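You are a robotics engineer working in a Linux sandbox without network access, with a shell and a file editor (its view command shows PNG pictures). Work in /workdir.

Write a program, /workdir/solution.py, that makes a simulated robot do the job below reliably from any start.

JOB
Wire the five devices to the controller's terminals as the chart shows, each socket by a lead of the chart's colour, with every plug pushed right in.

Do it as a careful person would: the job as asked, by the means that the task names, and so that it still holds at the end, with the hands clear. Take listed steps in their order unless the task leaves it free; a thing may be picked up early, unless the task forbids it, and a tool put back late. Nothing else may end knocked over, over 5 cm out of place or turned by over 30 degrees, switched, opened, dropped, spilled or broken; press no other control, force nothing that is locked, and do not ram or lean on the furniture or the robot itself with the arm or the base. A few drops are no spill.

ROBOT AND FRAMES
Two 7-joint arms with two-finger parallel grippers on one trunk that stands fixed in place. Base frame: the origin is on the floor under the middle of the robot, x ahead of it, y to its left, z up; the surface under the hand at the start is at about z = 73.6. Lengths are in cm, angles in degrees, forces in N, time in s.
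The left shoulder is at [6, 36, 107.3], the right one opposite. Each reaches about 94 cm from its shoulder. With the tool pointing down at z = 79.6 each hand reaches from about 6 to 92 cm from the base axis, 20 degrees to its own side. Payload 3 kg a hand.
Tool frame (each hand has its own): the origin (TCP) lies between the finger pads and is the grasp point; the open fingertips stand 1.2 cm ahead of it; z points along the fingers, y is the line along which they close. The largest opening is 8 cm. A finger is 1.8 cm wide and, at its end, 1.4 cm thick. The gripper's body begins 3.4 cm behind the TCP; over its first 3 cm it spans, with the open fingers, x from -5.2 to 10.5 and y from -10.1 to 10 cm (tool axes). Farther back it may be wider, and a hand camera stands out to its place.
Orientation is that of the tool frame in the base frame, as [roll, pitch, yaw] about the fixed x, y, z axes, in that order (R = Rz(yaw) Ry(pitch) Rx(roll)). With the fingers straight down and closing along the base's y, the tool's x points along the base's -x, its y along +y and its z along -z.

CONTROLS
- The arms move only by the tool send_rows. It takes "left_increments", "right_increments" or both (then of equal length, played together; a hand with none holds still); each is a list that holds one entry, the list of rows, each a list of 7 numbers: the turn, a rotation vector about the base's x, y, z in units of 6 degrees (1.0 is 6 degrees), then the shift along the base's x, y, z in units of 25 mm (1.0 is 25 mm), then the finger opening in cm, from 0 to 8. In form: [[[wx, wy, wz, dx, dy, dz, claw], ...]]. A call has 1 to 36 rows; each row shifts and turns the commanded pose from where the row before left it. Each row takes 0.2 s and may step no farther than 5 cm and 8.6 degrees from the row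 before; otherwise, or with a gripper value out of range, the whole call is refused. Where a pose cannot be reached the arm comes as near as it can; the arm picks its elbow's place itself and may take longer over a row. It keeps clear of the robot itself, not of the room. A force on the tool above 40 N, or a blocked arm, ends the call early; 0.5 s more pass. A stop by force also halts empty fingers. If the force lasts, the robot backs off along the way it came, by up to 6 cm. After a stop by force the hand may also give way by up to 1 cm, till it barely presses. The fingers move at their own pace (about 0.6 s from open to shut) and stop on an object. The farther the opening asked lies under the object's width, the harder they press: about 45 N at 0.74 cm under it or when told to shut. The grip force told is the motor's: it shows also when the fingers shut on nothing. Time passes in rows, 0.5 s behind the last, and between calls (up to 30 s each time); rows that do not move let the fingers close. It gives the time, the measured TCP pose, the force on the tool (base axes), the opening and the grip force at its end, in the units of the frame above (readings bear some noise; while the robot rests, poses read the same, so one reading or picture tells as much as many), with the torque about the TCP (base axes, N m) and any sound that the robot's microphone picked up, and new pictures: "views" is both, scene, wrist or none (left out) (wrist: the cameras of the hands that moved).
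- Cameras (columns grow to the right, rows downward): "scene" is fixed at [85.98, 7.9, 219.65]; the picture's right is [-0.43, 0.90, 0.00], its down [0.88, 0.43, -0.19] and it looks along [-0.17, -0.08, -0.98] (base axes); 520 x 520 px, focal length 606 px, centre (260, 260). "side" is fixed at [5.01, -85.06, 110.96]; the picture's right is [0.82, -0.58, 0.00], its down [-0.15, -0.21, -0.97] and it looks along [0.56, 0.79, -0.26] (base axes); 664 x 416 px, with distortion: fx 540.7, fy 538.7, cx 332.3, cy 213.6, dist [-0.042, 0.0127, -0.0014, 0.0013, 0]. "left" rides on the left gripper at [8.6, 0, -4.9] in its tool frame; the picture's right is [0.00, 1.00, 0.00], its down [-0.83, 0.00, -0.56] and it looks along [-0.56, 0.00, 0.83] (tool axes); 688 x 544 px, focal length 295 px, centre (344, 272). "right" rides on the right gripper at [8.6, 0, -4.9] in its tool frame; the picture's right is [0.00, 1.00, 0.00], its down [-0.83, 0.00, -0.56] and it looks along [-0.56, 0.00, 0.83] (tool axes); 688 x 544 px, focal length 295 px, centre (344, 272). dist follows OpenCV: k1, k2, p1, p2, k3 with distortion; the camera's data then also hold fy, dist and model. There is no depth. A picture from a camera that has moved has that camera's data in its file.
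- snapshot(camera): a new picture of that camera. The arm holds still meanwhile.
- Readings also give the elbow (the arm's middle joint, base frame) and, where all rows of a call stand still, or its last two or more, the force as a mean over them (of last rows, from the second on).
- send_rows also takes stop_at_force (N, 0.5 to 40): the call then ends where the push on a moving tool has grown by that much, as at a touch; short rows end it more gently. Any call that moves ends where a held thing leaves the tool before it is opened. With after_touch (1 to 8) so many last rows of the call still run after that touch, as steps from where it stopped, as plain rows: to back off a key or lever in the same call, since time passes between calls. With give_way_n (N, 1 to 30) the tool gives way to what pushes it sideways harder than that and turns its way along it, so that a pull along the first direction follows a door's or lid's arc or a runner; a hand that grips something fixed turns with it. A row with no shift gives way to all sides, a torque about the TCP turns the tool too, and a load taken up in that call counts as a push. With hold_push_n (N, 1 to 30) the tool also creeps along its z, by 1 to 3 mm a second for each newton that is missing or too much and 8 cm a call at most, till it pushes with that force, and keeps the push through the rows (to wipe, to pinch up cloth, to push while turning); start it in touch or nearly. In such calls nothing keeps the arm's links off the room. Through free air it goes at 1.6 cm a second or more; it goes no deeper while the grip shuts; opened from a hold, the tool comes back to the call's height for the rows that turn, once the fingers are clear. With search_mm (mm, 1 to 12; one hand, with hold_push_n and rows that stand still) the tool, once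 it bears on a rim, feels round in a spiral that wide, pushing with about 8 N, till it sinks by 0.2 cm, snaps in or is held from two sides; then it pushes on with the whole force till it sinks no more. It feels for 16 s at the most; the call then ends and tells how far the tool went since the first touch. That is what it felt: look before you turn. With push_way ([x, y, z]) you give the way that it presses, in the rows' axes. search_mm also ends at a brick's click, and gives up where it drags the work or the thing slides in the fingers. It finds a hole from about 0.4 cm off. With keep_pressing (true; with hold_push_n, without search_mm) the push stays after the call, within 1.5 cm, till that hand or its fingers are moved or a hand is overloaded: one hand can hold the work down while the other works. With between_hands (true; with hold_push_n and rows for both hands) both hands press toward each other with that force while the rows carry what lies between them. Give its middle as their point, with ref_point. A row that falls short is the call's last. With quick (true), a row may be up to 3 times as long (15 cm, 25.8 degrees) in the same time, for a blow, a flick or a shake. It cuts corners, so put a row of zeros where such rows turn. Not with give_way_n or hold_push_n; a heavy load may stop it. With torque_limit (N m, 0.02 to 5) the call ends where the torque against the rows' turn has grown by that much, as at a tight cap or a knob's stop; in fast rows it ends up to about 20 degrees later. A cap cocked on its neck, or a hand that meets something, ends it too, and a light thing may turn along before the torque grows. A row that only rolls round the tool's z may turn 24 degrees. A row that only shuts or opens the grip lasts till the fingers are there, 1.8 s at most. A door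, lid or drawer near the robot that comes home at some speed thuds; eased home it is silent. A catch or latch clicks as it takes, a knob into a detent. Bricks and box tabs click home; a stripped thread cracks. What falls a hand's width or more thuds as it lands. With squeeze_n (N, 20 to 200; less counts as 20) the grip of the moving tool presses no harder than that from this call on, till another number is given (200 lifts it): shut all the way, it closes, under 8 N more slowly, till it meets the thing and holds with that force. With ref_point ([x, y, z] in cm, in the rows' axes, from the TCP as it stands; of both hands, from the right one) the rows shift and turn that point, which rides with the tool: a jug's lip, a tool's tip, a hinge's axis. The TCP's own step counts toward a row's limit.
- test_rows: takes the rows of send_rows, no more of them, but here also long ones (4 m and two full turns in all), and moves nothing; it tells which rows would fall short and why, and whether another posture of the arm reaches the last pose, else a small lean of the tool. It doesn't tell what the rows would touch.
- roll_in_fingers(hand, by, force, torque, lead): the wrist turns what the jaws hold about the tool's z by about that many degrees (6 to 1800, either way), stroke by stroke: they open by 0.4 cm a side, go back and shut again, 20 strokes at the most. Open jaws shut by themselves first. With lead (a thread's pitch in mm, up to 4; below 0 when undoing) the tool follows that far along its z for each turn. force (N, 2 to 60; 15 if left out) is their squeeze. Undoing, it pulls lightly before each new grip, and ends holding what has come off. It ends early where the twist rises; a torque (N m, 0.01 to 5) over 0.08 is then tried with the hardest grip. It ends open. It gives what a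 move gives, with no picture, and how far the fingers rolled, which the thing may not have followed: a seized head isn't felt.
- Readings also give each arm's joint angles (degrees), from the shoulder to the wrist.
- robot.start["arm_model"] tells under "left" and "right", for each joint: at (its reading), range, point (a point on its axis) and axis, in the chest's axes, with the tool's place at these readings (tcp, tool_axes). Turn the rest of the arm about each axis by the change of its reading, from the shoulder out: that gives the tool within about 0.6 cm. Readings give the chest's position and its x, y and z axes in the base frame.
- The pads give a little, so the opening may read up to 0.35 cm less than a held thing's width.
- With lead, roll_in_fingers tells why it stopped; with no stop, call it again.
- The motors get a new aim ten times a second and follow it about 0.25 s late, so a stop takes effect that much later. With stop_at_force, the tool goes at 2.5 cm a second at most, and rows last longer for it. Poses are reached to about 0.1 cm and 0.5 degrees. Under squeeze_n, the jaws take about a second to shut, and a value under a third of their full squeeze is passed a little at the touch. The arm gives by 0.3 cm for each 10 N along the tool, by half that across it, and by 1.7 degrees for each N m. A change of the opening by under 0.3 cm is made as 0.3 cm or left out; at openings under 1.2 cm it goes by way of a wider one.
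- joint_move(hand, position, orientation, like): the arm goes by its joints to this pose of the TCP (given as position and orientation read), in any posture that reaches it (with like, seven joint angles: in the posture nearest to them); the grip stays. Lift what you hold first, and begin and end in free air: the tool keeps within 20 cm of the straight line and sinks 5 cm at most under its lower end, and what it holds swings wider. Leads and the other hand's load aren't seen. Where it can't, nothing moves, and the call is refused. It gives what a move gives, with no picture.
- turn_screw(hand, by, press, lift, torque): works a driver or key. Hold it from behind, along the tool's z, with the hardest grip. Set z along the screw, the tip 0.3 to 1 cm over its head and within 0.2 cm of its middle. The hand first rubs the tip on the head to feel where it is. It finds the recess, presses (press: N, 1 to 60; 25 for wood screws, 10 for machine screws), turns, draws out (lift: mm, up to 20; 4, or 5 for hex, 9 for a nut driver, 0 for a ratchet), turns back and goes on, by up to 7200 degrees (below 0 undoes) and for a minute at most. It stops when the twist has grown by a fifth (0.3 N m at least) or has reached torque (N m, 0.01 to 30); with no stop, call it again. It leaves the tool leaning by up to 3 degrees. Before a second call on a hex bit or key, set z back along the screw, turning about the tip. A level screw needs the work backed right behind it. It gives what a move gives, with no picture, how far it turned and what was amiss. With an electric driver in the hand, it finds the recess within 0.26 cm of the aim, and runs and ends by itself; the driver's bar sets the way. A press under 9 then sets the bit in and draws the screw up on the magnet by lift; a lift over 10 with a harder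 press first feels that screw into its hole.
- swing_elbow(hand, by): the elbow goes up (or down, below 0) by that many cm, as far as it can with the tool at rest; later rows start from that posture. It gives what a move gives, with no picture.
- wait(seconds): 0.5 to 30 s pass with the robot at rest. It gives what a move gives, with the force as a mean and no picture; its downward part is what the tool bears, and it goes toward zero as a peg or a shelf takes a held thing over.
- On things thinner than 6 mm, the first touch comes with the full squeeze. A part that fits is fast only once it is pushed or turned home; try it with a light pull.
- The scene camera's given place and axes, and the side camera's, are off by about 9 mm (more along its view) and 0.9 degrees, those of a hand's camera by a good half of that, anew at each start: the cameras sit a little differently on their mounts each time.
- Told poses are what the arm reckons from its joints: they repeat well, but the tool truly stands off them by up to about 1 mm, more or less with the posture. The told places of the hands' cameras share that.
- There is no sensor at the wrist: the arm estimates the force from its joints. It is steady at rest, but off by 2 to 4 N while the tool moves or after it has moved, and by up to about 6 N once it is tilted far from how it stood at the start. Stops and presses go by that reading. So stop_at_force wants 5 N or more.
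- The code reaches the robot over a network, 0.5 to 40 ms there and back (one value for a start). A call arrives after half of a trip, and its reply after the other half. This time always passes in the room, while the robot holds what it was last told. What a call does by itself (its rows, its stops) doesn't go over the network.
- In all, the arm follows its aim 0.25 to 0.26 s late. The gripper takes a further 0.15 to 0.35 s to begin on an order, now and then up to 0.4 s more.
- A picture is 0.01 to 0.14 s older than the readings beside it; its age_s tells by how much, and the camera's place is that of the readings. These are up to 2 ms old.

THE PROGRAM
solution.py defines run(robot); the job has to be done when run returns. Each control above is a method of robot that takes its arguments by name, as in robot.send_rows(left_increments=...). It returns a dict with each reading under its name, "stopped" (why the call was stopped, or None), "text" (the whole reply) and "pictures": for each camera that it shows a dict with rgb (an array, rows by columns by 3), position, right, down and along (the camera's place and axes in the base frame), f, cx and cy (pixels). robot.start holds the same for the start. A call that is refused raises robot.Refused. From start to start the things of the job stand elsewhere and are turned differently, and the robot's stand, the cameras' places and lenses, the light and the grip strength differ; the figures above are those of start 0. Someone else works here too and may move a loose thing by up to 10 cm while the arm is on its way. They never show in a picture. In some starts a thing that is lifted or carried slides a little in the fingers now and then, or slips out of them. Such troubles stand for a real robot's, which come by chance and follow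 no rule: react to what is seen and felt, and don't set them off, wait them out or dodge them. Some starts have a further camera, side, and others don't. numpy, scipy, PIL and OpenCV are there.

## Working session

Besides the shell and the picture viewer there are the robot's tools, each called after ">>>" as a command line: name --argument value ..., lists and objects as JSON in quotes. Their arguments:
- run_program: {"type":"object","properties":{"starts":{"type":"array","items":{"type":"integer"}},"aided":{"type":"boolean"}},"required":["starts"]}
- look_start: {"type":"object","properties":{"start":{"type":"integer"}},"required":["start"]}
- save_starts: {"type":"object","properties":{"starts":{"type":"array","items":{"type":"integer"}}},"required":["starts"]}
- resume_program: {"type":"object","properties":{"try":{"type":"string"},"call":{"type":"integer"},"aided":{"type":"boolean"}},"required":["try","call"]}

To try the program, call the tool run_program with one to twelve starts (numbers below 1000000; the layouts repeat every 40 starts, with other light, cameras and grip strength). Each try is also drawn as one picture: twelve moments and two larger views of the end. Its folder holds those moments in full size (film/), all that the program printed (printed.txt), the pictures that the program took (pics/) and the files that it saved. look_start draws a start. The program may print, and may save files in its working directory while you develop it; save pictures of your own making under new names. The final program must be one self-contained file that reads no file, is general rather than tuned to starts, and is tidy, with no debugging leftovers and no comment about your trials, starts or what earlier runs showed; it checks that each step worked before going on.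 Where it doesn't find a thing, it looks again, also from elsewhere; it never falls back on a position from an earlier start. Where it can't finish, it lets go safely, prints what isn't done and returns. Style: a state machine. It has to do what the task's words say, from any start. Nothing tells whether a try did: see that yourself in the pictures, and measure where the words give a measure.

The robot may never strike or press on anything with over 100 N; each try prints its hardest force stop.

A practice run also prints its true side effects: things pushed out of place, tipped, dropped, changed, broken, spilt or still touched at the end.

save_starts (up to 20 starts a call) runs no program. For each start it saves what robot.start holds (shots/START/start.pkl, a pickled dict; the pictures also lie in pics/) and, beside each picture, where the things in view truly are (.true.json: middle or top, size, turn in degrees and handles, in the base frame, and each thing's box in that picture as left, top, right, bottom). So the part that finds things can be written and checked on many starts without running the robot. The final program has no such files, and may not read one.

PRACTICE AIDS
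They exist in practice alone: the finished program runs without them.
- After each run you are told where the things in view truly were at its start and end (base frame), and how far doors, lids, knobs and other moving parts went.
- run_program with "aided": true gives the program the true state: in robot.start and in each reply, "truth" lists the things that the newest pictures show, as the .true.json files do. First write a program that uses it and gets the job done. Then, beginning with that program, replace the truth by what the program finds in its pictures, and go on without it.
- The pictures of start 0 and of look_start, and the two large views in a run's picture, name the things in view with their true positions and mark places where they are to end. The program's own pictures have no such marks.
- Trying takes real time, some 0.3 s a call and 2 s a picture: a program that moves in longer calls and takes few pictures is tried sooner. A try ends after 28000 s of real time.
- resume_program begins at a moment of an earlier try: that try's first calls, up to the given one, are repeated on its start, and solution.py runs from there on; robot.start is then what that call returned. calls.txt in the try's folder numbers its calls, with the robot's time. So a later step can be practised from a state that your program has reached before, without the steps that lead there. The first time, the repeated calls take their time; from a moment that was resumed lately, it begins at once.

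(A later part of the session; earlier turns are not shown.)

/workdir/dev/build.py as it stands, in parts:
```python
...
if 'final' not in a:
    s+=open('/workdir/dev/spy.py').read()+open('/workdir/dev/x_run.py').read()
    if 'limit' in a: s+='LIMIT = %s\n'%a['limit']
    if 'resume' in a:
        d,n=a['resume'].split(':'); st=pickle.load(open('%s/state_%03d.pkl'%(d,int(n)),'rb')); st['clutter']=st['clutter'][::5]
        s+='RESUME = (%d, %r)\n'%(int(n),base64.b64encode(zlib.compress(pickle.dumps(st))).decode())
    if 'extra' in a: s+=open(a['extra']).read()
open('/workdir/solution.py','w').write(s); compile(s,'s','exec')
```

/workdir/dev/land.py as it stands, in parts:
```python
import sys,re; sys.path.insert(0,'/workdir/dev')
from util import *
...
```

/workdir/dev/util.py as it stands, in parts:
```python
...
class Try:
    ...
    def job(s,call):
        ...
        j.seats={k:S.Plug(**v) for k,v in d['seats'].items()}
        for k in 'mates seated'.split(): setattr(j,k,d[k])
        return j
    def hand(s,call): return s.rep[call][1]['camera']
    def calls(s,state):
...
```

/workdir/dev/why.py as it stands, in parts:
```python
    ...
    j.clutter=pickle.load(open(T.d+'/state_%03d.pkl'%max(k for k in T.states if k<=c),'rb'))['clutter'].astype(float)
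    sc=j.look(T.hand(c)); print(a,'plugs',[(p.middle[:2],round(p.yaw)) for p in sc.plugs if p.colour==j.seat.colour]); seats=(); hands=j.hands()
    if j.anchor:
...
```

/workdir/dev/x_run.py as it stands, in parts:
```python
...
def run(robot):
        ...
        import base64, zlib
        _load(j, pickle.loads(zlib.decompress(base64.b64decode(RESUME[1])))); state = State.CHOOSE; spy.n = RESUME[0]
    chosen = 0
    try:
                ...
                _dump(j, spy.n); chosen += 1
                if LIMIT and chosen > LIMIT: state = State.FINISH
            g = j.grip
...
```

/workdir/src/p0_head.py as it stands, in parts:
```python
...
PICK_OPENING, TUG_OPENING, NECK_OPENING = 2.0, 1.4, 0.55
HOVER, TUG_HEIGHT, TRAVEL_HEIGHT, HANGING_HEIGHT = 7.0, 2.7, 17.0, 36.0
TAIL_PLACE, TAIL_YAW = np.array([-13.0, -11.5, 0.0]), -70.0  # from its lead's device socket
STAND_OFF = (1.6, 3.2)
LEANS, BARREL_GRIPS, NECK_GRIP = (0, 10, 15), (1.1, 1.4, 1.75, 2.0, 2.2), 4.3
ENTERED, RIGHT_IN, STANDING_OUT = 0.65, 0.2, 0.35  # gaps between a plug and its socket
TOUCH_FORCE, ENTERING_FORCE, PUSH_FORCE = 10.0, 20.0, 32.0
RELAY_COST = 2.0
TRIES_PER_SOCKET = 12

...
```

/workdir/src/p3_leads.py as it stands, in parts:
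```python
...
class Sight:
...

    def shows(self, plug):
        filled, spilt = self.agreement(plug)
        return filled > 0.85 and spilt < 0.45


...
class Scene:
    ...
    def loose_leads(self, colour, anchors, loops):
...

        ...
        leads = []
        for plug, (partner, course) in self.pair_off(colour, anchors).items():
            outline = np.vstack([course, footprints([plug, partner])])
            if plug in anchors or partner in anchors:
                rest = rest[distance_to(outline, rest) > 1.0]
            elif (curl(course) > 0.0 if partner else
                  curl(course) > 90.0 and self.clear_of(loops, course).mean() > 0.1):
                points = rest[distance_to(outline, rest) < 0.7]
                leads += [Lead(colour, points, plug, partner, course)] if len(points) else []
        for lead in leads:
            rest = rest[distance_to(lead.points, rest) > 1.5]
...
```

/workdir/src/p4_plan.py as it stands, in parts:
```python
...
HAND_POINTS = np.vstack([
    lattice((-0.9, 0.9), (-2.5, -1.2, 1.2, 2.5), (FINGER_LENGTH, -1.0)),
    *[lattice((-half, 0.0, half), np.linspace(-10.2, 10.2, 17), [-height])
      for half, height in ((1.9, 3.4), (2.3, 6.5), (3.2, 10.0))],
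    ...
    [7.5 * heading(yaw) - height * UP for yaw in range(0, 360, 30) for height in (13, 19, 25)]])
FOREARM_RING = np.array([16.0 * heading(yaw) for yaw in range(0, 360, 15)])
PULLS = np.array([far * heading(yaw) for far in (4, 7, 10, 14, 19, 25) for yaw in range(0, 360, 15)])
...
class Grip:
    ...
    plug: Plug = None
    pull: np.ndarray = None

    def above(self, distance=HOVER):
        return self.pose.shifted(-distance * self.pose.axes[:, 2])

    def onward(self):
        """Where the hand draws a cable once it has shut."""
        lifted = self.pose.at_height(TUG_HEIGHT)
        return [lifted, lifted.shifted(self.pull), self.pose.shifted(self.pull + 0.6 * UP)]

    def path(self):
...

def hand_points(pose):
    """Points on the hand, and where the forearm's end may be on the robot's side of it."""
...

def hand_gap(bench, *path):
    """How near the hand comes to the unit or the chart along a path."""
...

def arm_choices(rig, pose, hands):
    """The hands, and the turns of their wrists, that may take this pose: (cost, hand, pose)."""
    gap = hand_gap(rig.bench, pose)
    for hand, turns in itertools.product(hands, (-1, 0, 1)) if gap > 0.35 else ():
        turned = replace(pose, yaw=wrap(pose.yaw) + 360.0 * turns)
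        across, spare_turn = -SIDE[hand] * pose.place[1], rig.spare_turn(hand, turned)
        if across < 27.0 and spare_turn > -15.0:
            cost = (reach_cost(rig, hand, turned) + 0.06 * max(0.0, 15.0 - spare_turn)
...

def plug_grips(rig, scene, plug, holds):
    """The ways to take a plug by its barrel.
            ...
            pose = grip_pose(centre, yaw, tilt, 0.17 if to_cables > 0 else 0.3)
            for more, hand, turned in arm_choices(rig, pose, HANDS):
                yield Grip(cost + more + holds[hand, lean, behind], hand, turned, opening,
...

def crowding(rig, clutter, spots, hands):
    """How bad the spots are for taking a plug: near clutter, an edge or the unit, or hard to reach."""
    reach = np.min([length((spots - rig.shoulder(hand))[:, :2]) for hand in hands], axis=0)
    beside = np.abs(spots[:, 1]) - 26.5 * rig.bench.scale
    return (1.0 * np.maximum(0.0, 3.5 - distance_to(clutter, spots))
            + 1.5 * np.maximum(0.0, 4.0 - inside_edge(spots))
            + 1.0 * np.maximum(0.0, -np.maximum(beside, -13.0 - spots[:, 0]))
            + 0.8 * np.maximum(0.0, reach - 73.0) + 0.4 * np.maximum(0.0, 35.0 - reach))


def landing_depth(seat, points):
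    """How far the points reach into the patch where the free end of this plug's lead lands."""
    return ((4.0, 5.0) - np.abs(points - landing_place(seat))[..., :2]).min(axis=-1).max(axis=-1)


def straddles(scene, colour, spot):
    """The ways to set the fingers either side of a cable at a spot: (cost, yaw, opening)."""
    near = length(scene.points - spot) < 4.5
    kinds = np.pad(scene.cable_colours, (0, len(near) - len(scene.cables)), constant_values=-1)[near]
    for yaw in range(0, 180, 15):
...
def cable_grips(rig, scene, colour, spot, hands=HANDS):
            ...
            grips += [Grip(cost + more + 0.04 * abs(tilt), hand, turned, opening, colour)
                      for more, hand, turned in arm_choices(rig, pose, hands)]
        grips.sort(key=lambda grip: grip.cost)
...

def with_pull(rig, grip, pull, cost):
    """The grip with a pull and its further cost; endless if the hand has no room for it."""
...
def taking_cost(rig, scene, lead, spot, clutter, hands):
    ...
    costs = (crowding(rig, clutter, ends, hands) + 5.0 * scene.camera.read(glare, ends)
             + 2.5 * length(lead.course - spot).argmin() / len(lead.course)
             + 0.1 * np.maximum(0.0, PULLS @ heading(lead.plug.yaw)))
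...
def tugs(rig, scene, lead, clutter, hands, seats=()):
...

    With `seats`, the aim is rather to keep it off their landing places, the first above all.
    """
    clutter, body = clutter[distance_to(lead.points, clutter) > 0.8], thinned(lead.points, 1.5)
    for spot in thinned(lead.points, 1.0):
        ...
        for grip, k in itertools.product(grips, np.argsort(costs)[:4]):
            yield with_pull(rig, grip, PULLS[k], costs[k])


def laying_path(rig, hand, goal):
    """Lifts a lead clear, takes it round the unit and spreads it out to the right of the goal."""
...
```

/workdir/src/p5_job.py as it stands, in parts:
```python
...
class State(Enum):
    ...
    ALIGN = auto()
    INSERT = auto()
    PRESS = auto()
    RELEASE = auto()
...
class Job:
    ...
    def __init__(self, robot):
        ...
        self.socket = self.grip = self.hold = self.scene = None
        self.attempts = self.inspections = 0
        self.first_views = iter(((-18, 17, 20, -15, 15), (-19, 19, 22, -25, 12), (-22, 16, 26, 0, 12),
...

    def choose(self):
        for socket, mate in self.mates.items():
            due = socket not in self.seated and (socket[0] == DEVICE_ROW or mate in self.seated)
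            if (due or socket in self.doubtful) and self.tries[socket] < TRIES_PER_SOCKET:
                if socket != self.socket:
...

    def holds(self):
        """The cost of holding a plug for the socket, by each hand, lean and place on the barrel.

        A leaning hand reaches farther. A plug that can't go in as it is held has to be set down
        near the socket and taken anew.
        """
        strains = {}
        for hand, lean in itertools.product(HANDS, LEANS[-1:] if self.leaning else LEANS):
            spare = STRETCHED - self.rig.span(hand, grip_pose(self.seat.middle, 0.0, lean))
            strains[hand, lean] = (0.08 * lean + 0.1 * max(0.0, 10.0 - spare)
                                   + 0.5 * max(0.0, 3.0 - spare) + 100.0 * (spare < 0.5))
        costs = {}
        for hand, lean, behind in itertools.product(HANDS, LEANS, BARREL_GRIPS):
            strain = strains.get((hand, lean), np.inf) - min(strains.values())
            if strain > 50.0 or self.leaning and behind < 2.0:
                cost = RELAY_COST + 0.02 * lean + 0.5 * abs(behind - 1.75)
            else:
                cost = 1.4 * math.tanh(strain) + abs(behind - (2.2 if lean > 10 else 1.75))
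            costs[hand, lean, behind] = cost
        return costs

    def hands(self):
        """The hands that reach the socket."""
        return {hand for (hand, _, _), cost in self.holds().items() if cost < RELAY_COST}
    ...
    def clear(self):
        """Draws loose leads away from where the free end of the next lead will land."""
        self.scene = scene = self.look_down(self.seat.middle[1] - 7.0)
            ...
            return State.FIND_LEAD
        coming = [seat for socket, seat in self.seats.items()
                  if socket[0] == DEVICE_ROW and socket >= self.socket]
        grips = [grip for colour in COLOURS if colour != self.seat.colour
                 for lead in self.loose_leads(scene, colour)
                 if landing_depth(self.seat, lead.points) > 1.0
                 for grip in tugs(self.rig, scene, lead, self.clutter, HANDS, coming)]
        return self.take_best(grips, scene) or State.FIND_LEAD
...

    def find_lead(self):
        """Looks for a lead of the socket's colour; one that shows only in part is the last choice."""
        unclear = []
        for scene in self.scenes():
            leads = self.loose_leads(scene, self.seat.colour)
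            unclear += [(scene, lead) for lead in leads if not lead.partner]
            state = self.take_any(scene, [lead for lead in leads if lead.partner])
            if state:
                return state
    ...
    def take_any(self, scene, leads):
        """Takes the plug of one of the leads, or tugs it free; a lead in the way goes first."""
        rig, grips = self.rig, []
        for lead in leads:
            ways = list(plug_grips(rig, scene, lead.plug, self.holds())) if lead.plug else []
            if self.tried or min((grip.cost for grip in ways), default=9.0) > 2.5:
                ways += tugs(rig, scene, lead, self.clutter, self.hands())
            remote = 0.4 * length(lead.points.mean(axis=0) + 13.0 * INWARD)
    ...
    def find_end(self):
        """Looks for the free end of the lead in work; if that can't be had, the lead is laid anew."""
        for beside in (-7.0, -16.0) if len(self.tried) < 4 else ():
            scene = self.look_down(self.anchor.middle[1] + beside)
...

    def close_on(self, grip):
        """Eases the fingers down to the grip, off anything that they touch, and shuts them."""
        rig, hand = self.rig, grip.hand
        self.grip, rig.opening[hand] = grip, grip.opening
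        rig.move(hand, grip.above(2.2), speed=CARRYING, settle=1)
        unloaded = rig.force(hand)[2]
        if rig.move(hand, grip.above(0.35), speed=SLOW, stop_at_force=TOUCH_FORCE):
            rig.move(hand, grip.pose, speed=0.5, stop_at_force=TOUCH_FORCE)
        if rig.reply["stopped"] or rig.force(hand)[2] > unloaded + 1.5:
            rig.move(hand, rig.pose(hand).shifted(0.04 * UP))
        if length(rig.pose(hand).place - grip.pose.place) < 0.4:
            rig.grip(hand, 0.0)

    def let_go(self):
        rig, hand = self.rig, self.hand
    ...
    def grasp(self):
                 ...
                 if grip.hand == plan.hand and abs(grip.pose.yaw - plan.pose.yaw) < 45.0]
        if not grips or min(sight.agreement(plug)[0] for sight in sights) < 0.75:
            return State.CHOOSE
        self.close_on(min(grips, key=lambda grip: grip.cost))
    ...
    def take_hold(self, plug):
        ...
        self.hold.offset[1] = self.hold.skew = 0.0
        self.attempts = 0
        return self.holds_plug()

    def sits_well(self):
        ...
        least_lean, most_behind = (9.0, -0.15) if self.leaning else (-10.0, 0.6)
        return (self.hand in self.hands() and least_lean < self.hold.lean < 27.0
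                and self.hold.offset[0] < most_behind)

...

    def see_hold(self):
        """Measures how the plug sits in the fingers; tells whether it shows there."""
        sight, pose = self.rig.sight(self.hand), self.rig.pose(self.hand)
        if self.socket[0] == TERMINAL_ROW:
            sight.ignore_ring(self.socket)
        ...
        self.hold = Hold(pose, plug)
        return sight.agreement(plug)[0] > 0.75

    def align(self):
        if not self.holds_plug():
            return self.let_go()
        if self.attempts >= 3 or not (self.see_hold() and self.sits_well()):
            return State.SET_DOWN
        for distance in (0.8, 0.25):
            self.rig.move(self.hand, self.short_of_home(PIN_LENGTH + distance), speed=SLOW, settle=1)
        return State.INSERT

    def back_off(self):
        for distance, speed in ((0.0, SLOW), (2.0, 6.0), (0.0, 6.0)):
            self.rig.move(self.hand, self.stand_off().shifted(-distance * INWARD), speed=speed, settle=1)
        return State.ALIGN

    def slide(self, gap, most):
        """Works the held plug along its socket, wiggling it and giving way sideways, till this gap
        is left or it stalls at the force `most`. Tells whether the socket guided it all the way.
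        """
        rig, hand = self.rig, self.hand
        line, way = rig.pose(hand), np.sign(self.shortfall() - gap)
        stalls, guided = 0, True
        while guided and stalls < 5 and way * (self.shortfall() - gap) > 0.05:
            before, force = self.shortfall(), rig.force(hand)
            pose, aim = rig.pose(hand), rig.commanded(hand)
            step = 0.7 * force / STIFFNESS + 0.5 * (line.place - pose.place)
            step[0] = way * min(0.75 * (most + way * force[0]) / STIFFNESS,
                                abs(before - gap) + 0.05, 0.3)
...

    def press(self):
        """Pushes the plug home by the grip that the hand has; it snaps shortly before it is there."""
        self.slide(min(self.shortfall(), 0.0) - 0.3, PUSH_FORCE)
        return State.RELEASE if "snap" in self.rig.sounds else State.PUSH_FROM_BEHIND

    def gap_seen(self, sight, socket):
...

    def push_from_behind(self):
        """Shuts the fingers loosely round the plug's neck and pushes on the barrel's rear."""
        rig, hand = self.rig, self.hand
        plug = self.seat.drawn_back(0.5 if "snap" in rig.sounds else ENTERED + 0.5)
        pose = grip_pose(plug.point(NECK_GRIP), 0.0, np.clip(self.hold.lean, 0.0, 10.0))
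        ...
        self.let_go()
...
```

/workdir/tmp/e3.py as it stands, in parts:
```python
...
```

View /workdir/tmp/m.png

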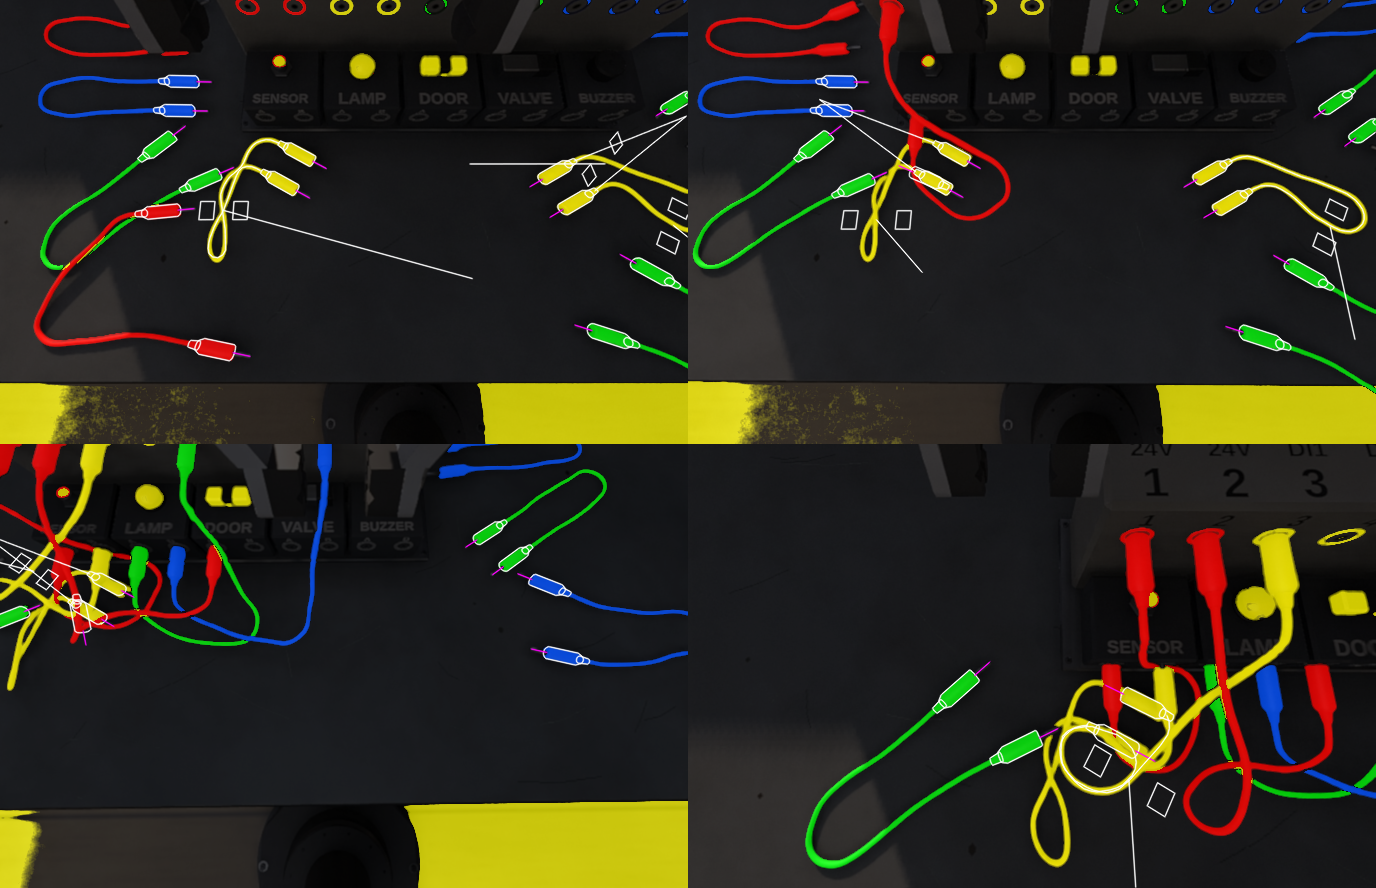

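```bash
cd /workdir && rm -rf tmp/src017 && cp -r src tmp/src017 && cat > tmp/e1.py <<'E'
import sys; sys.path.insert(0,'/workdir/dev')
from ed import *
P0,P1,P2,P3,P4,P5=['src/'+n+'.py' for n in 'p0_head p1_rig p2_bench p3_leads p4_plan p5_job'.split()]
sub(P0,'HOVER, TUG_HEIGHT, TRAVEL_HEIGHT, HANGING_HEIGHT = 7.0, 2.7, 17.0, 36.0','HOVER, TUG_HEIGHT, HOIST_HEIGHT, TRAVEL_HEIGHT, HANGING_HEIGHT = 7.0, 2.7, 11.0, 17.0, 36.0\nACROSS = 30.0  # how far a hand goes into the other\'s side')
sub(P0,'np.array([-13.0, -11.5, 0.0])','np.array([-13.5, -13.0, 0.0])')
sub(P0,'ENTERED, RIGHT_IN, STANDING_OUT = 0.65, 0.2, 0.35','ENTERED, PINCHING, RIGHT_IN = 0.65, 0.42, 0.16')
sub(P0,'RELAY_COST = 2.0\n','SWEEPS = ((0.0, 0.0, 0.0), (3.5, 1.5, 0.8))  # how far to the right, down and to the left\nREGRIP_COST = 2.0\n')
put(P2,'gap','''    def outline_plugs(self, rows):
        """Makes an obstacle of each row of seated plugs."""
        tops = [footprints(row) + PLUG_RADIUS * UP for row in rows if row]
        self.plugs = [Solid(np.vstack([top, top * (1, 1, 0)]).round(1)) for top in tops]

    def gap(self, points):
        """About how far the points are from the unit, its plugs and the chart."""
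        return np.min([solid.gap(points) for solid in self.solids + self.plugs], axis=0)
''')
sub(P2,'''        self.plugs = [Solid(np.vstack([top, top * (1, 1, 0)]).round(1)) for top in tops]
''','''        self.plugs = [Solid(lattice(*zip(top.min(axis=0) * (1, 1, 0), top.max(axis=0))))
                      for top in tops]
''')
sub(P3,'''        for plug, (partner, course) in self.pair_off(colour, anchors).items():
            outline = np.vstack([course, footprints([plug, partner])])
            if plug in anchors or partner in anchors:
                rest = rest[distance_to(outline, rest) > 1.0]
            elif (curl(course) > 0.0 if partner else
                  curl(course) > 90.0 and self.clear_of(loops, course).mean() > 0.1):
                points = rest[distance_to(outline, rest) < 0.7]
                leads += [Lead(colour, points, plug, partner, course)] if len(points) else []
''','''        pairs = self.pair_off(colour, anchors)
        singles = sum(partner is None for partner, _ in pairs.values())
        for plug, (partner, course) in pairs.items():
            distances = distance_to(np.vstack([course, footprints([plug, partner])]), rest)
            points = rest[distances < 0.7]
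            hanging = singles == 1 and (inside_edge(points) < 0.5).any()
            if plug in anchors or partner in anchors:
                rest = rest[distances > 1.0]
            elif len(points) and (hanging and not partner or curl(course) > (0 if partner else 90)):
                if partner or self.clear_of(loops, course).mean() > 0.1:
                    leads.append(Lead(colour, points, plug, partner, course))
''')
sub(P3,'''    def shows(self, plug):
        filled, spilt = self.agreement(plug)
        return filled > 0.85 and spilt < 0.45
''','''    def shows(self, plug, least=0.85):
        filled, spilt = self.agreement(plug)
        return filled > least and spilt < 0.45

    def cable_before(self, seat, held):
        """Whether a cable hangs so near the seat's socket that the held plug might pinch it."""
        offsets = lattice([0.0], np.arange(-1.6, 1.6, 0.05), np.arange(0.0, 1.6, 0.05))
        pixels = self.camera.project(seat.point(0.0) + offsets[length(offsets) < 1.6])
        return sample(self.coloured, pixels[held.outside(self.camera, pixels) > 8]).sum() > 12
''')
# planning
sub(P4,'''    lattice((-0.9, 0.9), (-2.5, -1.2, 1.2, 2.5), (FINGER_LENGTH, -1.0)),
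''','')
sub(P4,'FOREARM_RING =','''FINGER_POINTS = np.vstack([lattice((-0.9, 0.9), (-1.5, -0.1, 0.1, 1.5), (FINGER_LENGTH, -1.0)),
                           lattice((-0.9, 0.9), (-2.8, 2.8), [-2.5])])
FOREARM_RING =''')
sub(P4,'''    pull: np.ndarray = None
''','''    pull: np.ndarray = None
    lift: float = TUG_HEIGHT
''')
put(P4,'onward','''    def onward(self):
        """Where the hand draws a cable once it has shut."""
        end = self.pose.shifted(self.pull)
        return [self.pose.at_height(self.lift), end.at_height(TUG_HEIGHT), end.shifted(0.6 * UP)]
''')
put(P4,'hand_points','''def hand_points(pose, opening):
    """Points on the hand, and where the forearm's end may be on the robot's side of it."""
    fingers = FINGER_POINTS + np.sign(FINGER_POINTS) * (0.0, opening / 2, 0.0)
    axes = pose.axes
    ring = FOREARM_RING @ axes.T
    return pose.place + np.vstack([fingers @ axes.T, HAND_POINTS @ axes.T,
                                   ring[ring[:, 0] < 0] - 15.0 * axes[:, 2]])
''')
put(P4,'hand_gap','''def hand_gap(bench, *path, opening=PICK_OPENING):
    """How near the hand comes to the unit, its plugs or the chart along a path."""
    return bench.gap(np.vstack([hand_points(pose, opening) for pose in poses_along(path)])).min()
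''')
sub(P4,'def arm_choices(rig, pose, hands):','def arm_choices(rig, pose, opening, hands):')
sub(P4,'    gap = hand_gap(rig.bench, pose)\n','    gap = hand_gap(rig.bench, pose, opening=opening)\n')
sub(P4,'across < 27.0','across < ACROSS')
sub(P4,'in arm_choices(rig, pose, HANDS):','in arm_choices(rig, pose, opening, hands_of(holds)):')
sub(P4,'in arm_choices(rig, pose, hands)]','in arm_choices(rig, pose, opening, hands)]')
sub(P4,'def plug_grips(','''def hands_of(holds):
    return sorted({hand for hand, _, _ in holds})


def plug_grips(''')
put(P4,'crowding','''def crowding(rig, clutter, spots, hands):
    """How bad the spots are for taking a plug: near clutter, an edge or the unit, or hard to reach."""
    def strain(hand):
        reach = length((spots - rig.shoulder(hand))[:, :2])
        beyond = np.maximum(reach - 73.0, 2.0 - ACROSS - SIDE[hand] * spots[:, 1])
        return 0.8 * np.maximum(0.0, beyond) + 0.4 * np.maximum(0.0, 35.0 - reach)

    beside = np.abs(spots[:, 1]) - 26.5 * rig.bench.scale
    return (1.0 * np.maximum(0.0, 3.5 - distance_to(clutter, spots))
            + 1.5 * np.maximum(0.0, 4.0 - inside_edge(spots))
            + 1.0 * np.maximum(0.0, -np.maximum(beside, -13.0 - spots[:, 0]))
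            + np.min([strain(hand) for hand in hands], axis=0))
''')
put(P4,'landing_depth','''def landing_depth(seat, points):
    """How far a lead lies in the way of the one for this seat.

    No part of it should be where that one's free end lands, nor its middle under its loop.
    """
    landing = (4.0, 5.0) - np.abs(points - landing_place(seat))[..., :2]
    under = 8.0 - np.abs(points.mean(axis=-2) - seat.middle - (-4.5, 1.0, 0.0))[..., :2]
    return np.maximum(landing.min(axis=-1).max(axis=-1), under.min(axis=-1))
''')
put(P4,'with_pull','''def with_pull(rig, grip, pull, lift, cost):
    """The grip with a pull and its further cost; endless if the hand has no room for it."""
    poses = [grip.pose.shifted(share * pull) for share in (0.25, 0.5, 0.75, 1.0)]
    room = min(hand_gap(rig.bench, pose, opening=grip.opening) for pose in poses)
    cost += reach_cost(rig, grip.hand, poses[-1]) if room > 0.35 else np.inf
    return replace(grip, cost=grip.cost + cost, pull=pull, lift=lift)
''')
sub(P4,'''    With `seats`, the aim is rather to keep it off their landing places, the first above all.
    """
''','''    With `seats`, the aim is rather to get it out of their way, the first one's above all.
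    A lead whose plugs cling together is hoisted, to part them.
    """
    clinging = lead.partner and distance_to(lead.plug.footprint(), lead.partner.footprint()).min() < 0.25
    lift = HOIST_HEIGHT if clinging else TUG_HEIGHT
''')
sub(P4,'with_pull(rig, grip, PULLS[k], costs[k])','with_pull(rig, grip, PULLS[k], lift, costs[k])')
put(P4,'laying_path','''def touchdown(goal):
    """Where the hand is, on its way to the goal, when a hanging lead's end comes down."""
    return Pose([-10.0, goal[1] - 8.0, 24.0], 30.0)


def laying_path(rig, hand, goal):
    """Lifts a lead clear, takes it round the unit and spreads it out to the right of the goal."""
    start = rig.pose(hand)
    x, y, _ = start.place
    hanging = [start, Pose([-10.0, goal.place[1] - 17.0, 0.0], 30.0)]
    if x > -8.0 and abs(y) > 20.0:
        hanging.insert(1, Pose([-14.0, math.copysign(max(26.0, abs(y)), y), 0.0], 0.7 * start.yaw))
    return [*(pose.at_height(HANGING_HEIGHT) for pose in hanging),
            touchdown(goal.place), goal.at_height(15.0)]
''')
for f in (P4,P5):
    s=open(f).read().replace('landing_depth','trespass').replace('RELAY_COST','REGRIP_COST'); open(f,'w').write(s)
# job
sub(P5,'    INSERT = auto()\n','    SWEEP = auto()\n    INSERT = auto()\n')
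sub(P5,'self.attempts = self.inspections = 0','self.attempts = self.sweeps = self.pushes = self.inspections = 0')
sub(P5,'''    def choose(self):
''','''    def choose(self):
        self.bench.outline_plugs([self.seats[socket] for socket in self.seated if socket[0] == row]
                                 for row in (DEVICE_ROW, TERMINAL_ROW))
''')
put(P5,'holds','''    def holds(self):
        """The cost of holding a plug for the socket, by each able hand, lean and place on the barrel.

        A leaning hand reaches farther. A plug that can't go in as it is held has to be set down
        near the socket and taken anew.
        """
        rig, strains = self.rig, {}
        for hand, lean in itertools.product(HANDS, LEANS[-1:] if self.leaning else LEANS):
            spare = STRETCHED - rig.span(hand, grip_pose(self.seat.middle, 0.0, lean))
            lays = self.anchor or rig.span(hand, touchdown(self.seat.middle)) < STRETCHED
            strains[hand, lean] = (0.08 * lean + 0.1 * max(0.0, 10.0 - spare) + 50.0 * (not lays)
                                   + 0.5 * max(0.0, 3.0 - spare) + 100.0 * (spare < 0.5))
        least = min(strains.values())
        strains = {key: strain - least for key, strain in strains.items() if strain < least + 25.0}
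        costs = {}
        for (hand, _), lean, behind in itertools.product(strains, LEANS, BARREL_GRIPS):
            if (hand, lean) not in strains or self.leaning and behind < 2.0:
                cost = REGRIP_COST + 0.02 * lean + 0.5 * abs(behind - 1.75)
            else:
                cost = 1.4 * math.tanh(strains[hand, lean]) + abs(behind - (2.2 if lean > 10 else 1.75))
            costs[hand, lean, behind] = cost
        return costs
''')
put(P5,'hands','''    def coming(self):
        """The device seats from the one in work on."""
        return [seat for socket, seat in self.seats.items()
                if socket[0] == DEVICE_ROW and socket >= self.socket and socket not in self.seated]
''')
sub(P5,'''        """Draws loose leads away from where the free end of the next lead will land."""''','''        """Draws loose leads out of the way of the next one."""''')
sub(P5,'''        coming = [seat for socket, seat in self.seats.items()
                  if socket[0] == DEVICE_ROW and socket >= self.socket]
''','')
sub(P5,'HANDS, coming)]','HANDS, self.coming())]')
put(P5,'scenes','''    def scenes(self, sides):
        for hand in sides:
            for pose in (viewpoint(-9.0, 24.0 * SIDE[hand]), Pose([6.0, 32.0 * SIDE[hand], 30.0])):
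                self.go(hand, self.rig.within_reach(hand, pose))
                yield self.look(hand)

    def candidates(self):
        """Scenes with loose leads of the socket's colour, in the order in which to use them.

        First come those that are in the way, or will be before the colour's next turn; then
        those on the side that the work is leaving; last those that show only in part.
        """
        colour, later = self.seat.colour, self.coming()[1:]
        between = list(itertools.takewhile(lambda seat: seat.colour != colour, later))
        seen = [(self.scene, lead) for lead in self.loose_leads(self.scene, colour)]
        for seats in ([self.seat], between):
            yield self.scene, [lead for _, lead in seen if lead.partner
                               and any(trespass(seat, lead.points) > 0.0 for seat in seats)]
        right_first = between == later and self.seat.middle[1] < 0.0
        for scene in self.scenes(HANDS[::-1] if right_first else HANDS):
            leads = self.loose_leads(scene, colour)
            seen += [(scene, lead) for lead in leads if not lead.partner]
            yield scene, [lead for lead in leads if lead.partner]
        seen.sort(key=lambda each: (not each[1].partner, not each[1].plug, -len(each[1].points)))
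        for scene, lead in seen:
            yield scene, [lead]
''')
put(P5,'find_lead','''    def find_lead(self):
        for scene, leads in self.candidates():
            state = self.take_any(scene, leads)
            if state:
                return state
        self.tries[self.socket] += 4
        return State.CHOOSE
''')
sub(P5,'''        """Takes the plug of one of the leads, or tugs it free; a lead in the way goes first."""
        rig, grips = self.rig, []''','''        """Takes the plug of one of the leads, the nearest if possible, or tugs it free."""
        rig, holds, grips = self.rig, self.holds(), []''')
sub(P5,'lead.plug, self.holds())) if','lead.plug, holds)) if')
sub(P5,'self.clutter, self.hands())','self.clutter, hands_of(holds))')
sub(P5,'self.hand in self.hands() and least_lean < self.hold.lean < 27.0\n                and self.hold.offset[0] < most_behind)','least_lean < self.hold.lean < 27.0 and self.hold.offset[0] < most_behind')
sub(P5,'return (least_lean','return least_lean')
put(P5,'close_on','''    def close_on(self, grip):
        """Eases the fingers down to the grip, off anything that they touch, and shuts them."""
        rig, hand = self.rig, grip.hand
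        self.grip, rig.opening[hand] = grip, grip.opening
        if not rig.move(hand, grip.above(2.2), speed=SLOW, settle=1, stop_at_force=ENTERING_FORCE):
            return
        unloaded = rig.force(hand)[2]
        if rig.move(hand, grip.above(0.35), speed=SLOW, stop_at_force=TOUCH_FORCE):
            rig.move(hand, grip.pose, speed=0.5, stop_at_force=TOUCH_FORCE)
        if rig.reply["stopped"] or rig.force(hand)[2] > unloaded + 1.5:
            rig.move(hand, rig.pose(hand).shifted(0.04 * UP))
        if length(rig.pose(hand).place - grip.pose.place) < 0.4:
            rig.grip(hand, 0.0)
''')
put(P5,'tug','''    def give_up(self, grip):
        """Marks a grip that a closer look has ruled out."""
        self.tried += [grip.pose.place] * 2
        return State.CHOOSE

    def look_from_above(self, hand, place):
        """Looks at a place as steeply as the arm's reach, the unit and the chart allow."""
        for height, tilt in itertools.product((25.0, 32.0, 41.0), (-21.0, -5.0)):
            wanted = viewpoint(place[0], place[1], tilt, height)
            pose = self.rig.within_reach(hand, wanted)
            in_view = tilt > -10.0 or length(pose.place - wanted.place) < 6.0
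            if in_view and hand_gap(self.bench, pose) > 3.0:
                break
        self.go(hand, pose)
        return self.look(hand)

    def tug(self):
        """Looks at the chosen cable from above, where its height can't deceive, and draws it."""
        rig, plan, place = self.rig, self.grip, self.tried.pop()
        scene = self.look_from_above(plan.hand, place)
        lift = HOIST_HEIGHT if self.tries[self.socket] % 4 == 0 else plan.lift
        grips = [with_pull(rig, grip, plan.pull, lift, 0.4 * length(spot - place))
                 for lead in self.loose_leads(scene, plan.colour)
                 for spot in thinned(lead.points, 0.7) if length(spot - place) < 5.0
                 for grip in cable_grips(rig, scene, plan.colour, spot, [plan.hand])]
        if not self.take_best(grips, scene):
            return self.give_up(plan)
        if length(self.grip.pose.place - place) > 1.0:
            self.tried.append(place)
        if not self.hover():
            return State.CHOOSE
        self.close_on(self.grip)
        if rig.opening[self.hand] == 0.0:
            rig.move(self.hand, *self.grip.onward(), speed=SLOW, stop_at_force=TOUCH_FORCE)
        return self.let_go()
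''')
sub(P5,'''for sight in sights) < 0.75:
            return State.CHOOSE''','''for sight in sights) < 0.75:
            return self.give_up(plan)''')
sub(P5,'        self.attempts = 0\n','        self.attempts = self.sweeps = self.pushes = 0\n')
sub(P5,'if len(self.tried) < 4 else ()','if len(self.tried) < 6 else ()')
sub(P5,'''    def see_hold(self):
        """Measures how the plug sits in the fingers; tells whether it shows there."""
        sight, pose = self.rig.sight(self.hand), self.rig.pose(self.hand)
''','''    def see_hold(self, sight):
        """Measures how the plug sits in the fingers; tells whether it shows there."""
        pose = self.rig.pose(self.hand)
''')
sub(P5,'return sight.agreement(plug)[0] > 0.75','return sight.shows(plug, 0.75) and abs(self.hold.offset[1]) < 0.3')
put(P5,'align','''    def align(self):
        rig, hand = self.rig, self.hand
        if not self.holds_plug():
            return self.let_go()
        sight = rig.sight(hand)
        if self.attempts >= 3 or not (self.see_hold(sight) and self.sits_well()):
            return State.SET_DOWN
        swept = self.shortfall() < PIN_LENGTH + 0.8
        if self.socket[0] == DEVICE_ROW and not swept and self.sweeps < 3:
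            if sight.cable_before(self.seat, self.hold.plug_at(rig.pose(hand))):
                return State.SWEEP
        for distance in (0.8, 0.25)[int(swept):]:
            rig.move(hand, self.short_of_home(PIN_LENGTH + distance), speed=SLOW, settle=1)
        return State.INSERT

    def sweep(self):
        """Comes down anew, close to the socket, and brushes a cable away from it."""
        right, down, left = SWEEPS[0]
        close = self.short_of_home(PIN_LENGTH + 0.4)
        path = [close.shifted([0.0, y, z])
                for y, z in ((-right, 3.5), (-right, -down), (left, -down), (left, 0.0), (0.0, 0.0))]
        self.sweeps += 1
        swept = self.rig.move(self.hand, self.stand_off().shifted(3.5 * UP), *path,
                              speed=SLOW, settle=2, stop_at_force=TOUCH_FORCE)
        return State.ALIGN if swept else self.back_off()
''')
put(P5,'press','''    def press(self):
        """Pushes the plug home by the grip that the hand has."""
        self.slide(min(self.shortfall(), 0.0) - 0.3, PUSH_FORCE)
        return State.RELEASE
''')
put(P5,'release','''    def sight_of_plugs(self, hand, x, y):
        self.go(hand, self.rig.within_reach(hand, viewpoint(x, y, 0.0, 25.0)))
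        return self.rig.sight(hand)

    def release(self):
        """Lets go of the plug and looks whether it is right in; if in doubt, from other places too."""
        self.let_go()
        snapped = "snap" in self.rig.sounds
        gap = self.gap_seen(self.rig.sight(self.hand), self.socket)
        if PINCHING < gap < PIN_LENGTH and not snapped and not self.pushes:
            return State.PUSH_FROM_BEHIND
        if gap > RIGHT_IN / 2:
            sights = (self.sight_of_plugs(self.hand, x, self.seat.middle[1] + beside)
                      for x, beside in ((-6.0, -3.0), (-9.0, 3.0)))
            gap = min(self.gap_seen(sight, self.socket) for sight in sights)
        self.seated.add(self.socket)
        if RIGHT_IN < gap < np.inf or not snapped and (gap == np.inf or self.tries[self.socket] < 6):
            self.doubtful.add(self.socket)
        return State.CHOOSE
''')
put(P5,'push_from_behind','''    def push_from_behind(self):
        """Shuts the fingers loosely round the plug's neck and pushes on the barrel's rear."""
        rig, hand = self.rig, self.hand
        plug = self.seat.drawn_back(ENTERED + 0.5)
        pose = grip_pose(plug.point(NECK_GRIP), 0.0, np.clip(self.hold.lean, 0.0, 10.0))
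        self.pushes += 1
        if rig.move(hand, pose.shifted([0.0, -self.hold.offset[1], 0.0]), speed=SLOW, settle=1):
            rig.grip(hand, NECK_OPENING)
            self.hold = Hold(rig.pose(hand), plug)
            self.slide(-0.9, PUSH_FORCE)
        return State.RELEASE
''')
sub(P5,'''            self.go(hand, rig.within_reach(hand, viewpoint(x, y * SIDE[hand], 0.0, 25.0)))
            sight = rig.sight(hand)
''','''            sight = self.sight_of_plugs(hand, x, y * SIDE[hand])
''')
sub(P5,'gap > STANDING_OUT','gap > RIGHT_IN')
E
python3 tmp/e1.py; grep -n "self.solids" src/p2_bench.py; grep -h GAPS runs/017_*/log.txt | python3 -c "
import sys,numpy as np
inf=9; a={'D':[],'T':[]}
for l in sys.stdin:
    for k,v in eval(l.split('GAPS')[1]).items(): a[k[0]].append(v)
for k in a: x=np.array(a[k]); print(k,np.percentile(x.min(1),[0,5,50,90,95,99,100]).round(2),np.percentile(x[x<9],[0,5,50,90,95,99,100]).round(2),(x==9).mean())"
```

```text
72:        self.solids, self.grey = [], {}
218:        self.solids = [Solid(self.scale * lattice(depth, (-half, half), (0.0, top)))
229:        return np.min([solid.gap(points) for solid in self.solids + self.plugs], axis=0)
D [-0.38 -0.26  0.    0.04  0.06  0.26  0.31] [-0.38 -0.12  0.02  0.08  0.19  0.29  0.33] 0.082010582010582
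T [-0.16 -0.1  -0.02  0.03  0.05  0.07  0.09] [-0.16 -0.08  0.02  0.1   0.12  0.26  0.34] 0.07275132275132275
```

```bash
cd /workdir && cat > tmp/e2.py <<'E'
import sys; sys.path.insert(0,'/workdir/dev')
from ed import *
sub('src/p2_bench.py','self.solids, self.grey = [], {}','self.solids, self.plugs, self.grey = [], [], {}')
sub('dev/build.py','''        d,n=a['resume'].split(':'); st=pickle.load(open('%s/state_%03d.pkl'%(d,int(n)),'rb')); st['clutter']=st['clutter'][::5]
        s+='RESUME = (%d, %r)\\n'%(int(n),base64.b64encode(zlib.compress(pickle.dumps(st))).decode())
''','''        sys.path.insert(0,'/workdir/dev'); from util import Try
        s+='RESUME = {}\\n'
        for x in a['resume'].split(','):
            r,n,more=x.split(':'); T=Try(None,r); n=max(k for k in T.states if k<=int(n)); st=pickle.load(open('%s/state_%03d.pkl'%(T.d,n),'rb')); st['clutter']=st['clutter'][::5]
            clock=T.rep[max(k for k in T.rep if k<=n and 'clock' in T.rep[k][2])][2]['clock']; print(T.d,n,clock)
            s+='RESUME[%r] = (%d, %r, %d)\\n'%(clock,n,base64.b64encode(zlib.compress(pickle.dumps(st))).decode(),int(more))
''')
sub('dev/x_run.py','''        _load(j, pickle.loads(zlib.decompress(base64.b64decode(RESUME[1])))); state = State.CHOOSE; spy.n = RESUME[0]
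''','''        R = RESUME[min(RESUME, key=lambda c: abs(c - robot.start['clock']))]
        _load(j, pickle.loads(zlib.decompress(base64.b64decode(R[1])))); state = State.CHOOSE; spy.n = R[0]; enough = len(j.seated) + R[2]
''')
sub('dev/x_run.py','''                if LIMIT and chosen > LIMIT: state''','''                if LIMIT and chosen > LIMIT or RESUME and len(j.seated - j.doubtful) >= enough: state''')
sub('dev/why.py','hands=j.hands()','hands=S.hands_of(j.holds())')
s=open('dev/why.py').read().replace('landing_depth','trespass'); open('dev/why.py','w').write(s)
sub('dev/util.py','''        for k in 'mates seated'.split(): setattr(j,k,d[k])
''','''        for k in 'mates seated'.split(): setattr(j,k,d[k])
        b.outline_plugs([j.seats[k] for k in j.seated if k[0]==row] for row in (0,1))
''')
E
python3 tmp/e2.py; python3 dev/why.py 17.20:24:D0:c 17.23:606:D8 17.2:645:D8 17.10:643:D9; python3 dev/build.py limit=6 resume=17.3:97:1,17.4:93:1,17.20:94:1,17.2:277:1,17.3:347:1; sed -n 95,98p runs/017_start3/calls.txt | cut -c1-100
```

```text
17.20:24:D0:c plugs [(array([-20.7,  20.4]), -101), (array([-8.6, 26.8]), -85)]
[np.float64(5.8)]
  lead 1285 [-5.8 15.1] [-2.8 13.5] grips [] tugs [('l', 9.9, array([-8.4, 20.9]), 0, array([ -6.5, -24.1]))] 2s
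17.23:606:D8 plugs [(array([-17.7, -15.8]), -34)]
  lead 277 [-17.7 -15.8] None grips [('r', 0.1), ('r', 0.3)] tugs [('r', 3.2, array([-20.8, -13.5]), -45, array([3.5, 6.1]))] 1s
17.2:645:D8 plugs [(array([-12. ,  27.6]), -171), (array([-11.6,  25.5]), -155)]
  lead 1110 [-12.   27.6] [-11.6  25.5] grips [] tugs [('l', 5.5, array([-7.4, 28.4]), 30, array([-1.8, -6.8]))] 2s
17.10:643:D9 plugs [(array([-11.2,  32.3]), -89), (array([-2.2, 33.1]), -63)]
  lead 1229 [-2.2 33.1] [-11.2  32.3] grips [] tugs [('l', 4.1, array([-5.6, 41.5]), -75, array([-7.1, -7.1]))] 2s
/workdir/runs/017_start3 95 153.1
/workdir/runs/017_start4 91 150.4
/workdir/runs/017_start20 91 149.9
/workdir/runs/017_start2 274 480.0
/workdir/runs/017_start3 344 589.4
95 153.1 s send_rows
96 156.4 s send_rows
97 156.4 s snapshot
98 158.3 s test_rows
```

View /workdir/tmp/m.png

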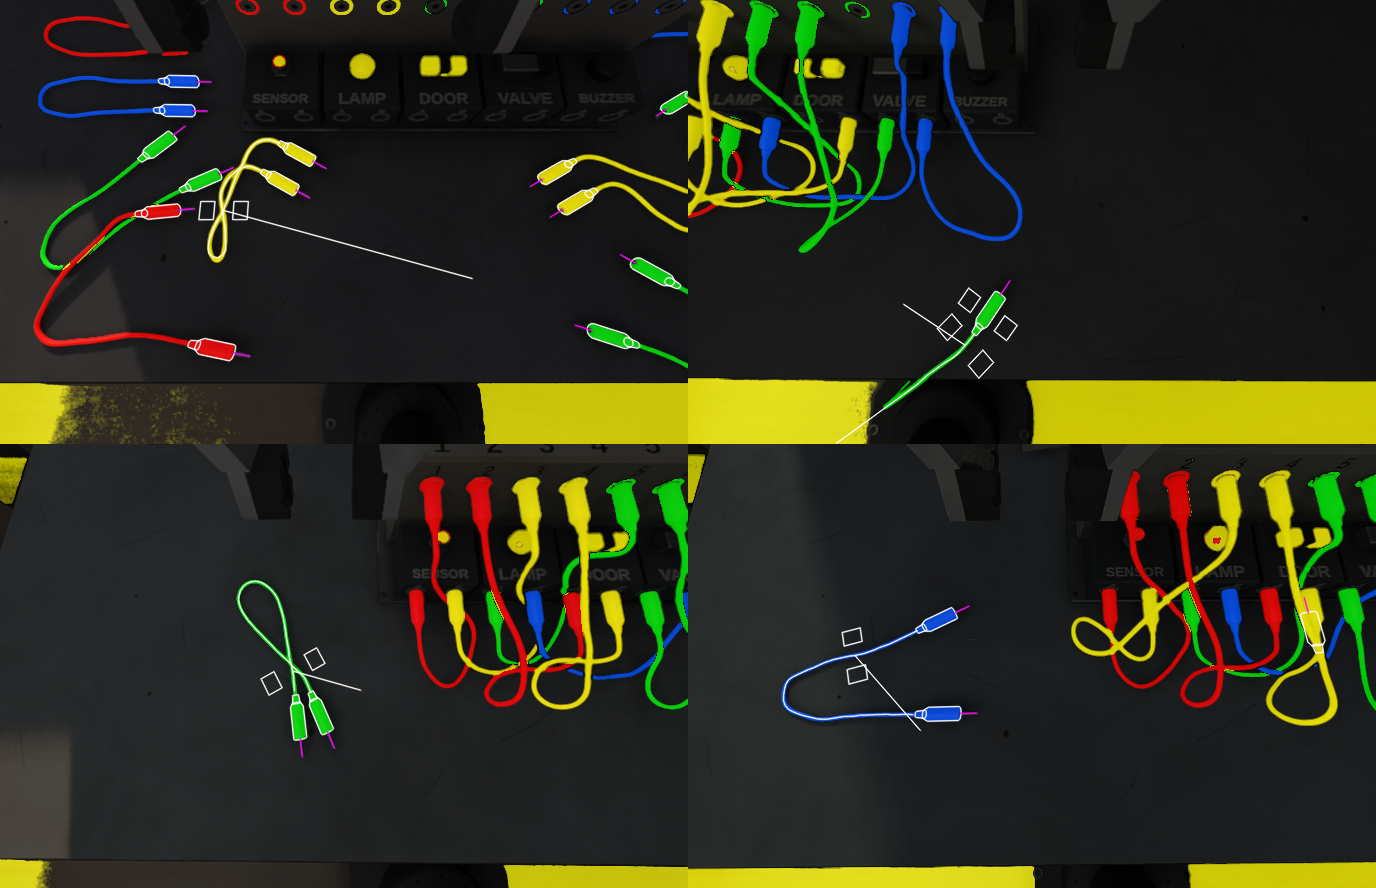

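```bash
cd /workdir && cat > tmp/e3.py <<'E'
import sys; sys.path.insert(0,'/workdir/dev')
from ed import *
P4='src/p4_plan.py'
put(P4,'drawn','''def shares_at(lead, spot):
    """How far along the lead's cable, from 0 to 1, the fingers would hold it at a spot."""
    distances = length(lead.course - spot)
    return np.flatnonzero(distances < distances.min() + 0.9) / len(distances)


def drawn(lead, spot, points):
    """Where each of the pulls at a spot of a lead takes these points of it.

    They lag sideways, the more the farther they are from the fingers.
    """
    moved = np.asarray(points) + PULLS[:, None]
    if lead.plug:
        shares = cKDTree(lead.course).query(points)[1] / len(lead.course)
        slack = np.abs(np.subtract.outer(shares, shares_at(lead, spot))).min(axis=1)
        left = heading(lead.plug.yaw + 90)
        lags = np.outer(np.clip(PULLS @ left, -6.0, 6.0), np.minimum(1.0, 1.6 * slack))
        moved -= np.multiply.outer(lags, left)
    return moved


def ends_cling(lead):
    third = len(lead.course) // 3
    return distance_to(np.vstack([lead.plug.footprint(), lead.course[:third]]),
                       np.vstack([lead.partner.footprint(), lead.course[-third:]])).min() < 0.5
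''')
sub(P4,'2.5 * length(lead.course - spot).argmin() / len(lead.course)','2.5 * shares_at(lead, spot).max()')
sub(P4,'''    clinging = lead.partner and distance_to(lead.plug.footprint(), lead.partner.footprint()).min() < 0.25
    lift = HOIST_HEIGHT if clinging else TUG_HEIGHT
''','''    lift = HOIST_HEIGHT if lead.partner and not seats and ends_cling(lead) else TUG_HEIGHT
''')
sub(P4,'A lead whose plugs cling','A lead whose ends cling')
E
python3 tmp/e3.py; python3 dev/why.py 17.2:645:D8 17.2:800:D8 ; python3 dev/build.py limit=6 resume=17.3:97:1,17.4:93:1,17.20:94:1,17.2:277:1,17.3:347:1 >/dev/null
```

```text
17.2:645:D8 plugs [(array([-12. ,  27.6]), -171), (array([-11.6,  25.5]), -155)]
  lead 1110 [-12.   27.6] [-11.6  25.5] grips [] tugs [('l', 7.7, array([-8.6, 26.9]), 0, array([0., 7.]))] 2s
17.2:800:D8 plugs [(array([-12.8,  14.2]), -93), (array([-14.7,  14.9]), -146)]
  lead 1210 [-14.7  14.9] [-12.8  14.2] grips [('l', 4.5), ('r', 5.2)] tugs [('l', 11.4, array([-7.7, 21.5]), 30, array([-2. ,  3.5]))] 2s
```

>>> resume_program --try "017_start3" --call 95

```text
start 3: the program ran to its end; ended at 566 s after 207 calls; force stops 0; side effects: none; picture: runs/018_start3/film.png
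truly, at the start (base frame, cm): red patch lead middle [45.6, 23.8, 74.4]; red plug middle [46.5, 14.7, 74.5], turned 8.0 degrees; red plug middle [51.5, 14.9, 74.5], turned 36.0 degrees; red patch lead middle [76.4, 42.5, 74.2]; red plug middle [72.0, 33.1, 74.5], turned -6.0 degrees; red plug middle [79.7, 32.4, 74.5], turned 175.0 degrees; yellow patch lead middle [51.1, 32.2, 74.2]; yellow plug middle [54.1, 21.9, 74.5], turned 44.0 degrees; yellow plug middle [57.3, 25.2, 74.5], turned 18.0 degrees; yellow patch lead middle [48.4, -28.0, 74.2]; yellow plug middle [43.1, -20.6, 74.5], turned 3.0 degrees; yellow plug middle [45.6, -18.0, 74.5], turned 40.0 degrees; green patch lead middle [44.0, 37.4, 74.2]; green plug middle [39.6, 28.8, 74.5], turned -172.0 degrees; green plug middle [47.5, 26.8, 74.5], turned -178.0 degrees; green patch lead middle [52.4, -20.7, 74.2]
truly, at the end (base frame, cm): red patch lead middle [56.5, 21.8, 77.6]; red plug middle [64.5, 25.6, 84.3], turned -91.0 degrees; red plug middle [58.0, 25.0, 77.3], turned 100.0 degrees; red patch lead middle [76.4, 42.5, 74.2]; red plug middle [72.0, 33.1, 74.5], turned -6.0 degrees; red plug middle [79.7, 32.4, 74.5], turned 175.0 degrees; yellow patch lead middle [45.7, 16.1, 74.9]; yellow plug middle [46.8, 2.8, 74.5], turned -147.0 degrees; yellow plug middle [58.1, 21.1, 77.3], turned 86.0 degrees; yellow patch lead middle [48.4, -28.0, 74.2]; yellow plug middle [43.1, -20.6, 74.5], turned 3.0 degrees; yellow plug middle [45.6, -18.0, 74.5], turned 40.0 degrees; green patch lead middle [44.0, 37.4, 74.2]; green plug middle [39.6, 28.8, 74.5], turned -172.0 degrees; green plug middle [47.5, 26.8, 74.5], turned 167.0 degrees; green patch lead middle [52.4, -20.7, 74.2]
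Not plugged right in: terminal 3, device 2A, terminal 5, device 2B, terminal 8, device 3A, terminal 2, device 3B, terminal 4, device 4A, terminal 6, device 4B, terminal 9, device 5A, terminal 7, device 5B, terminal 10
tries {'D1': 6} sounds set() clock 565.7 gaps {}
```

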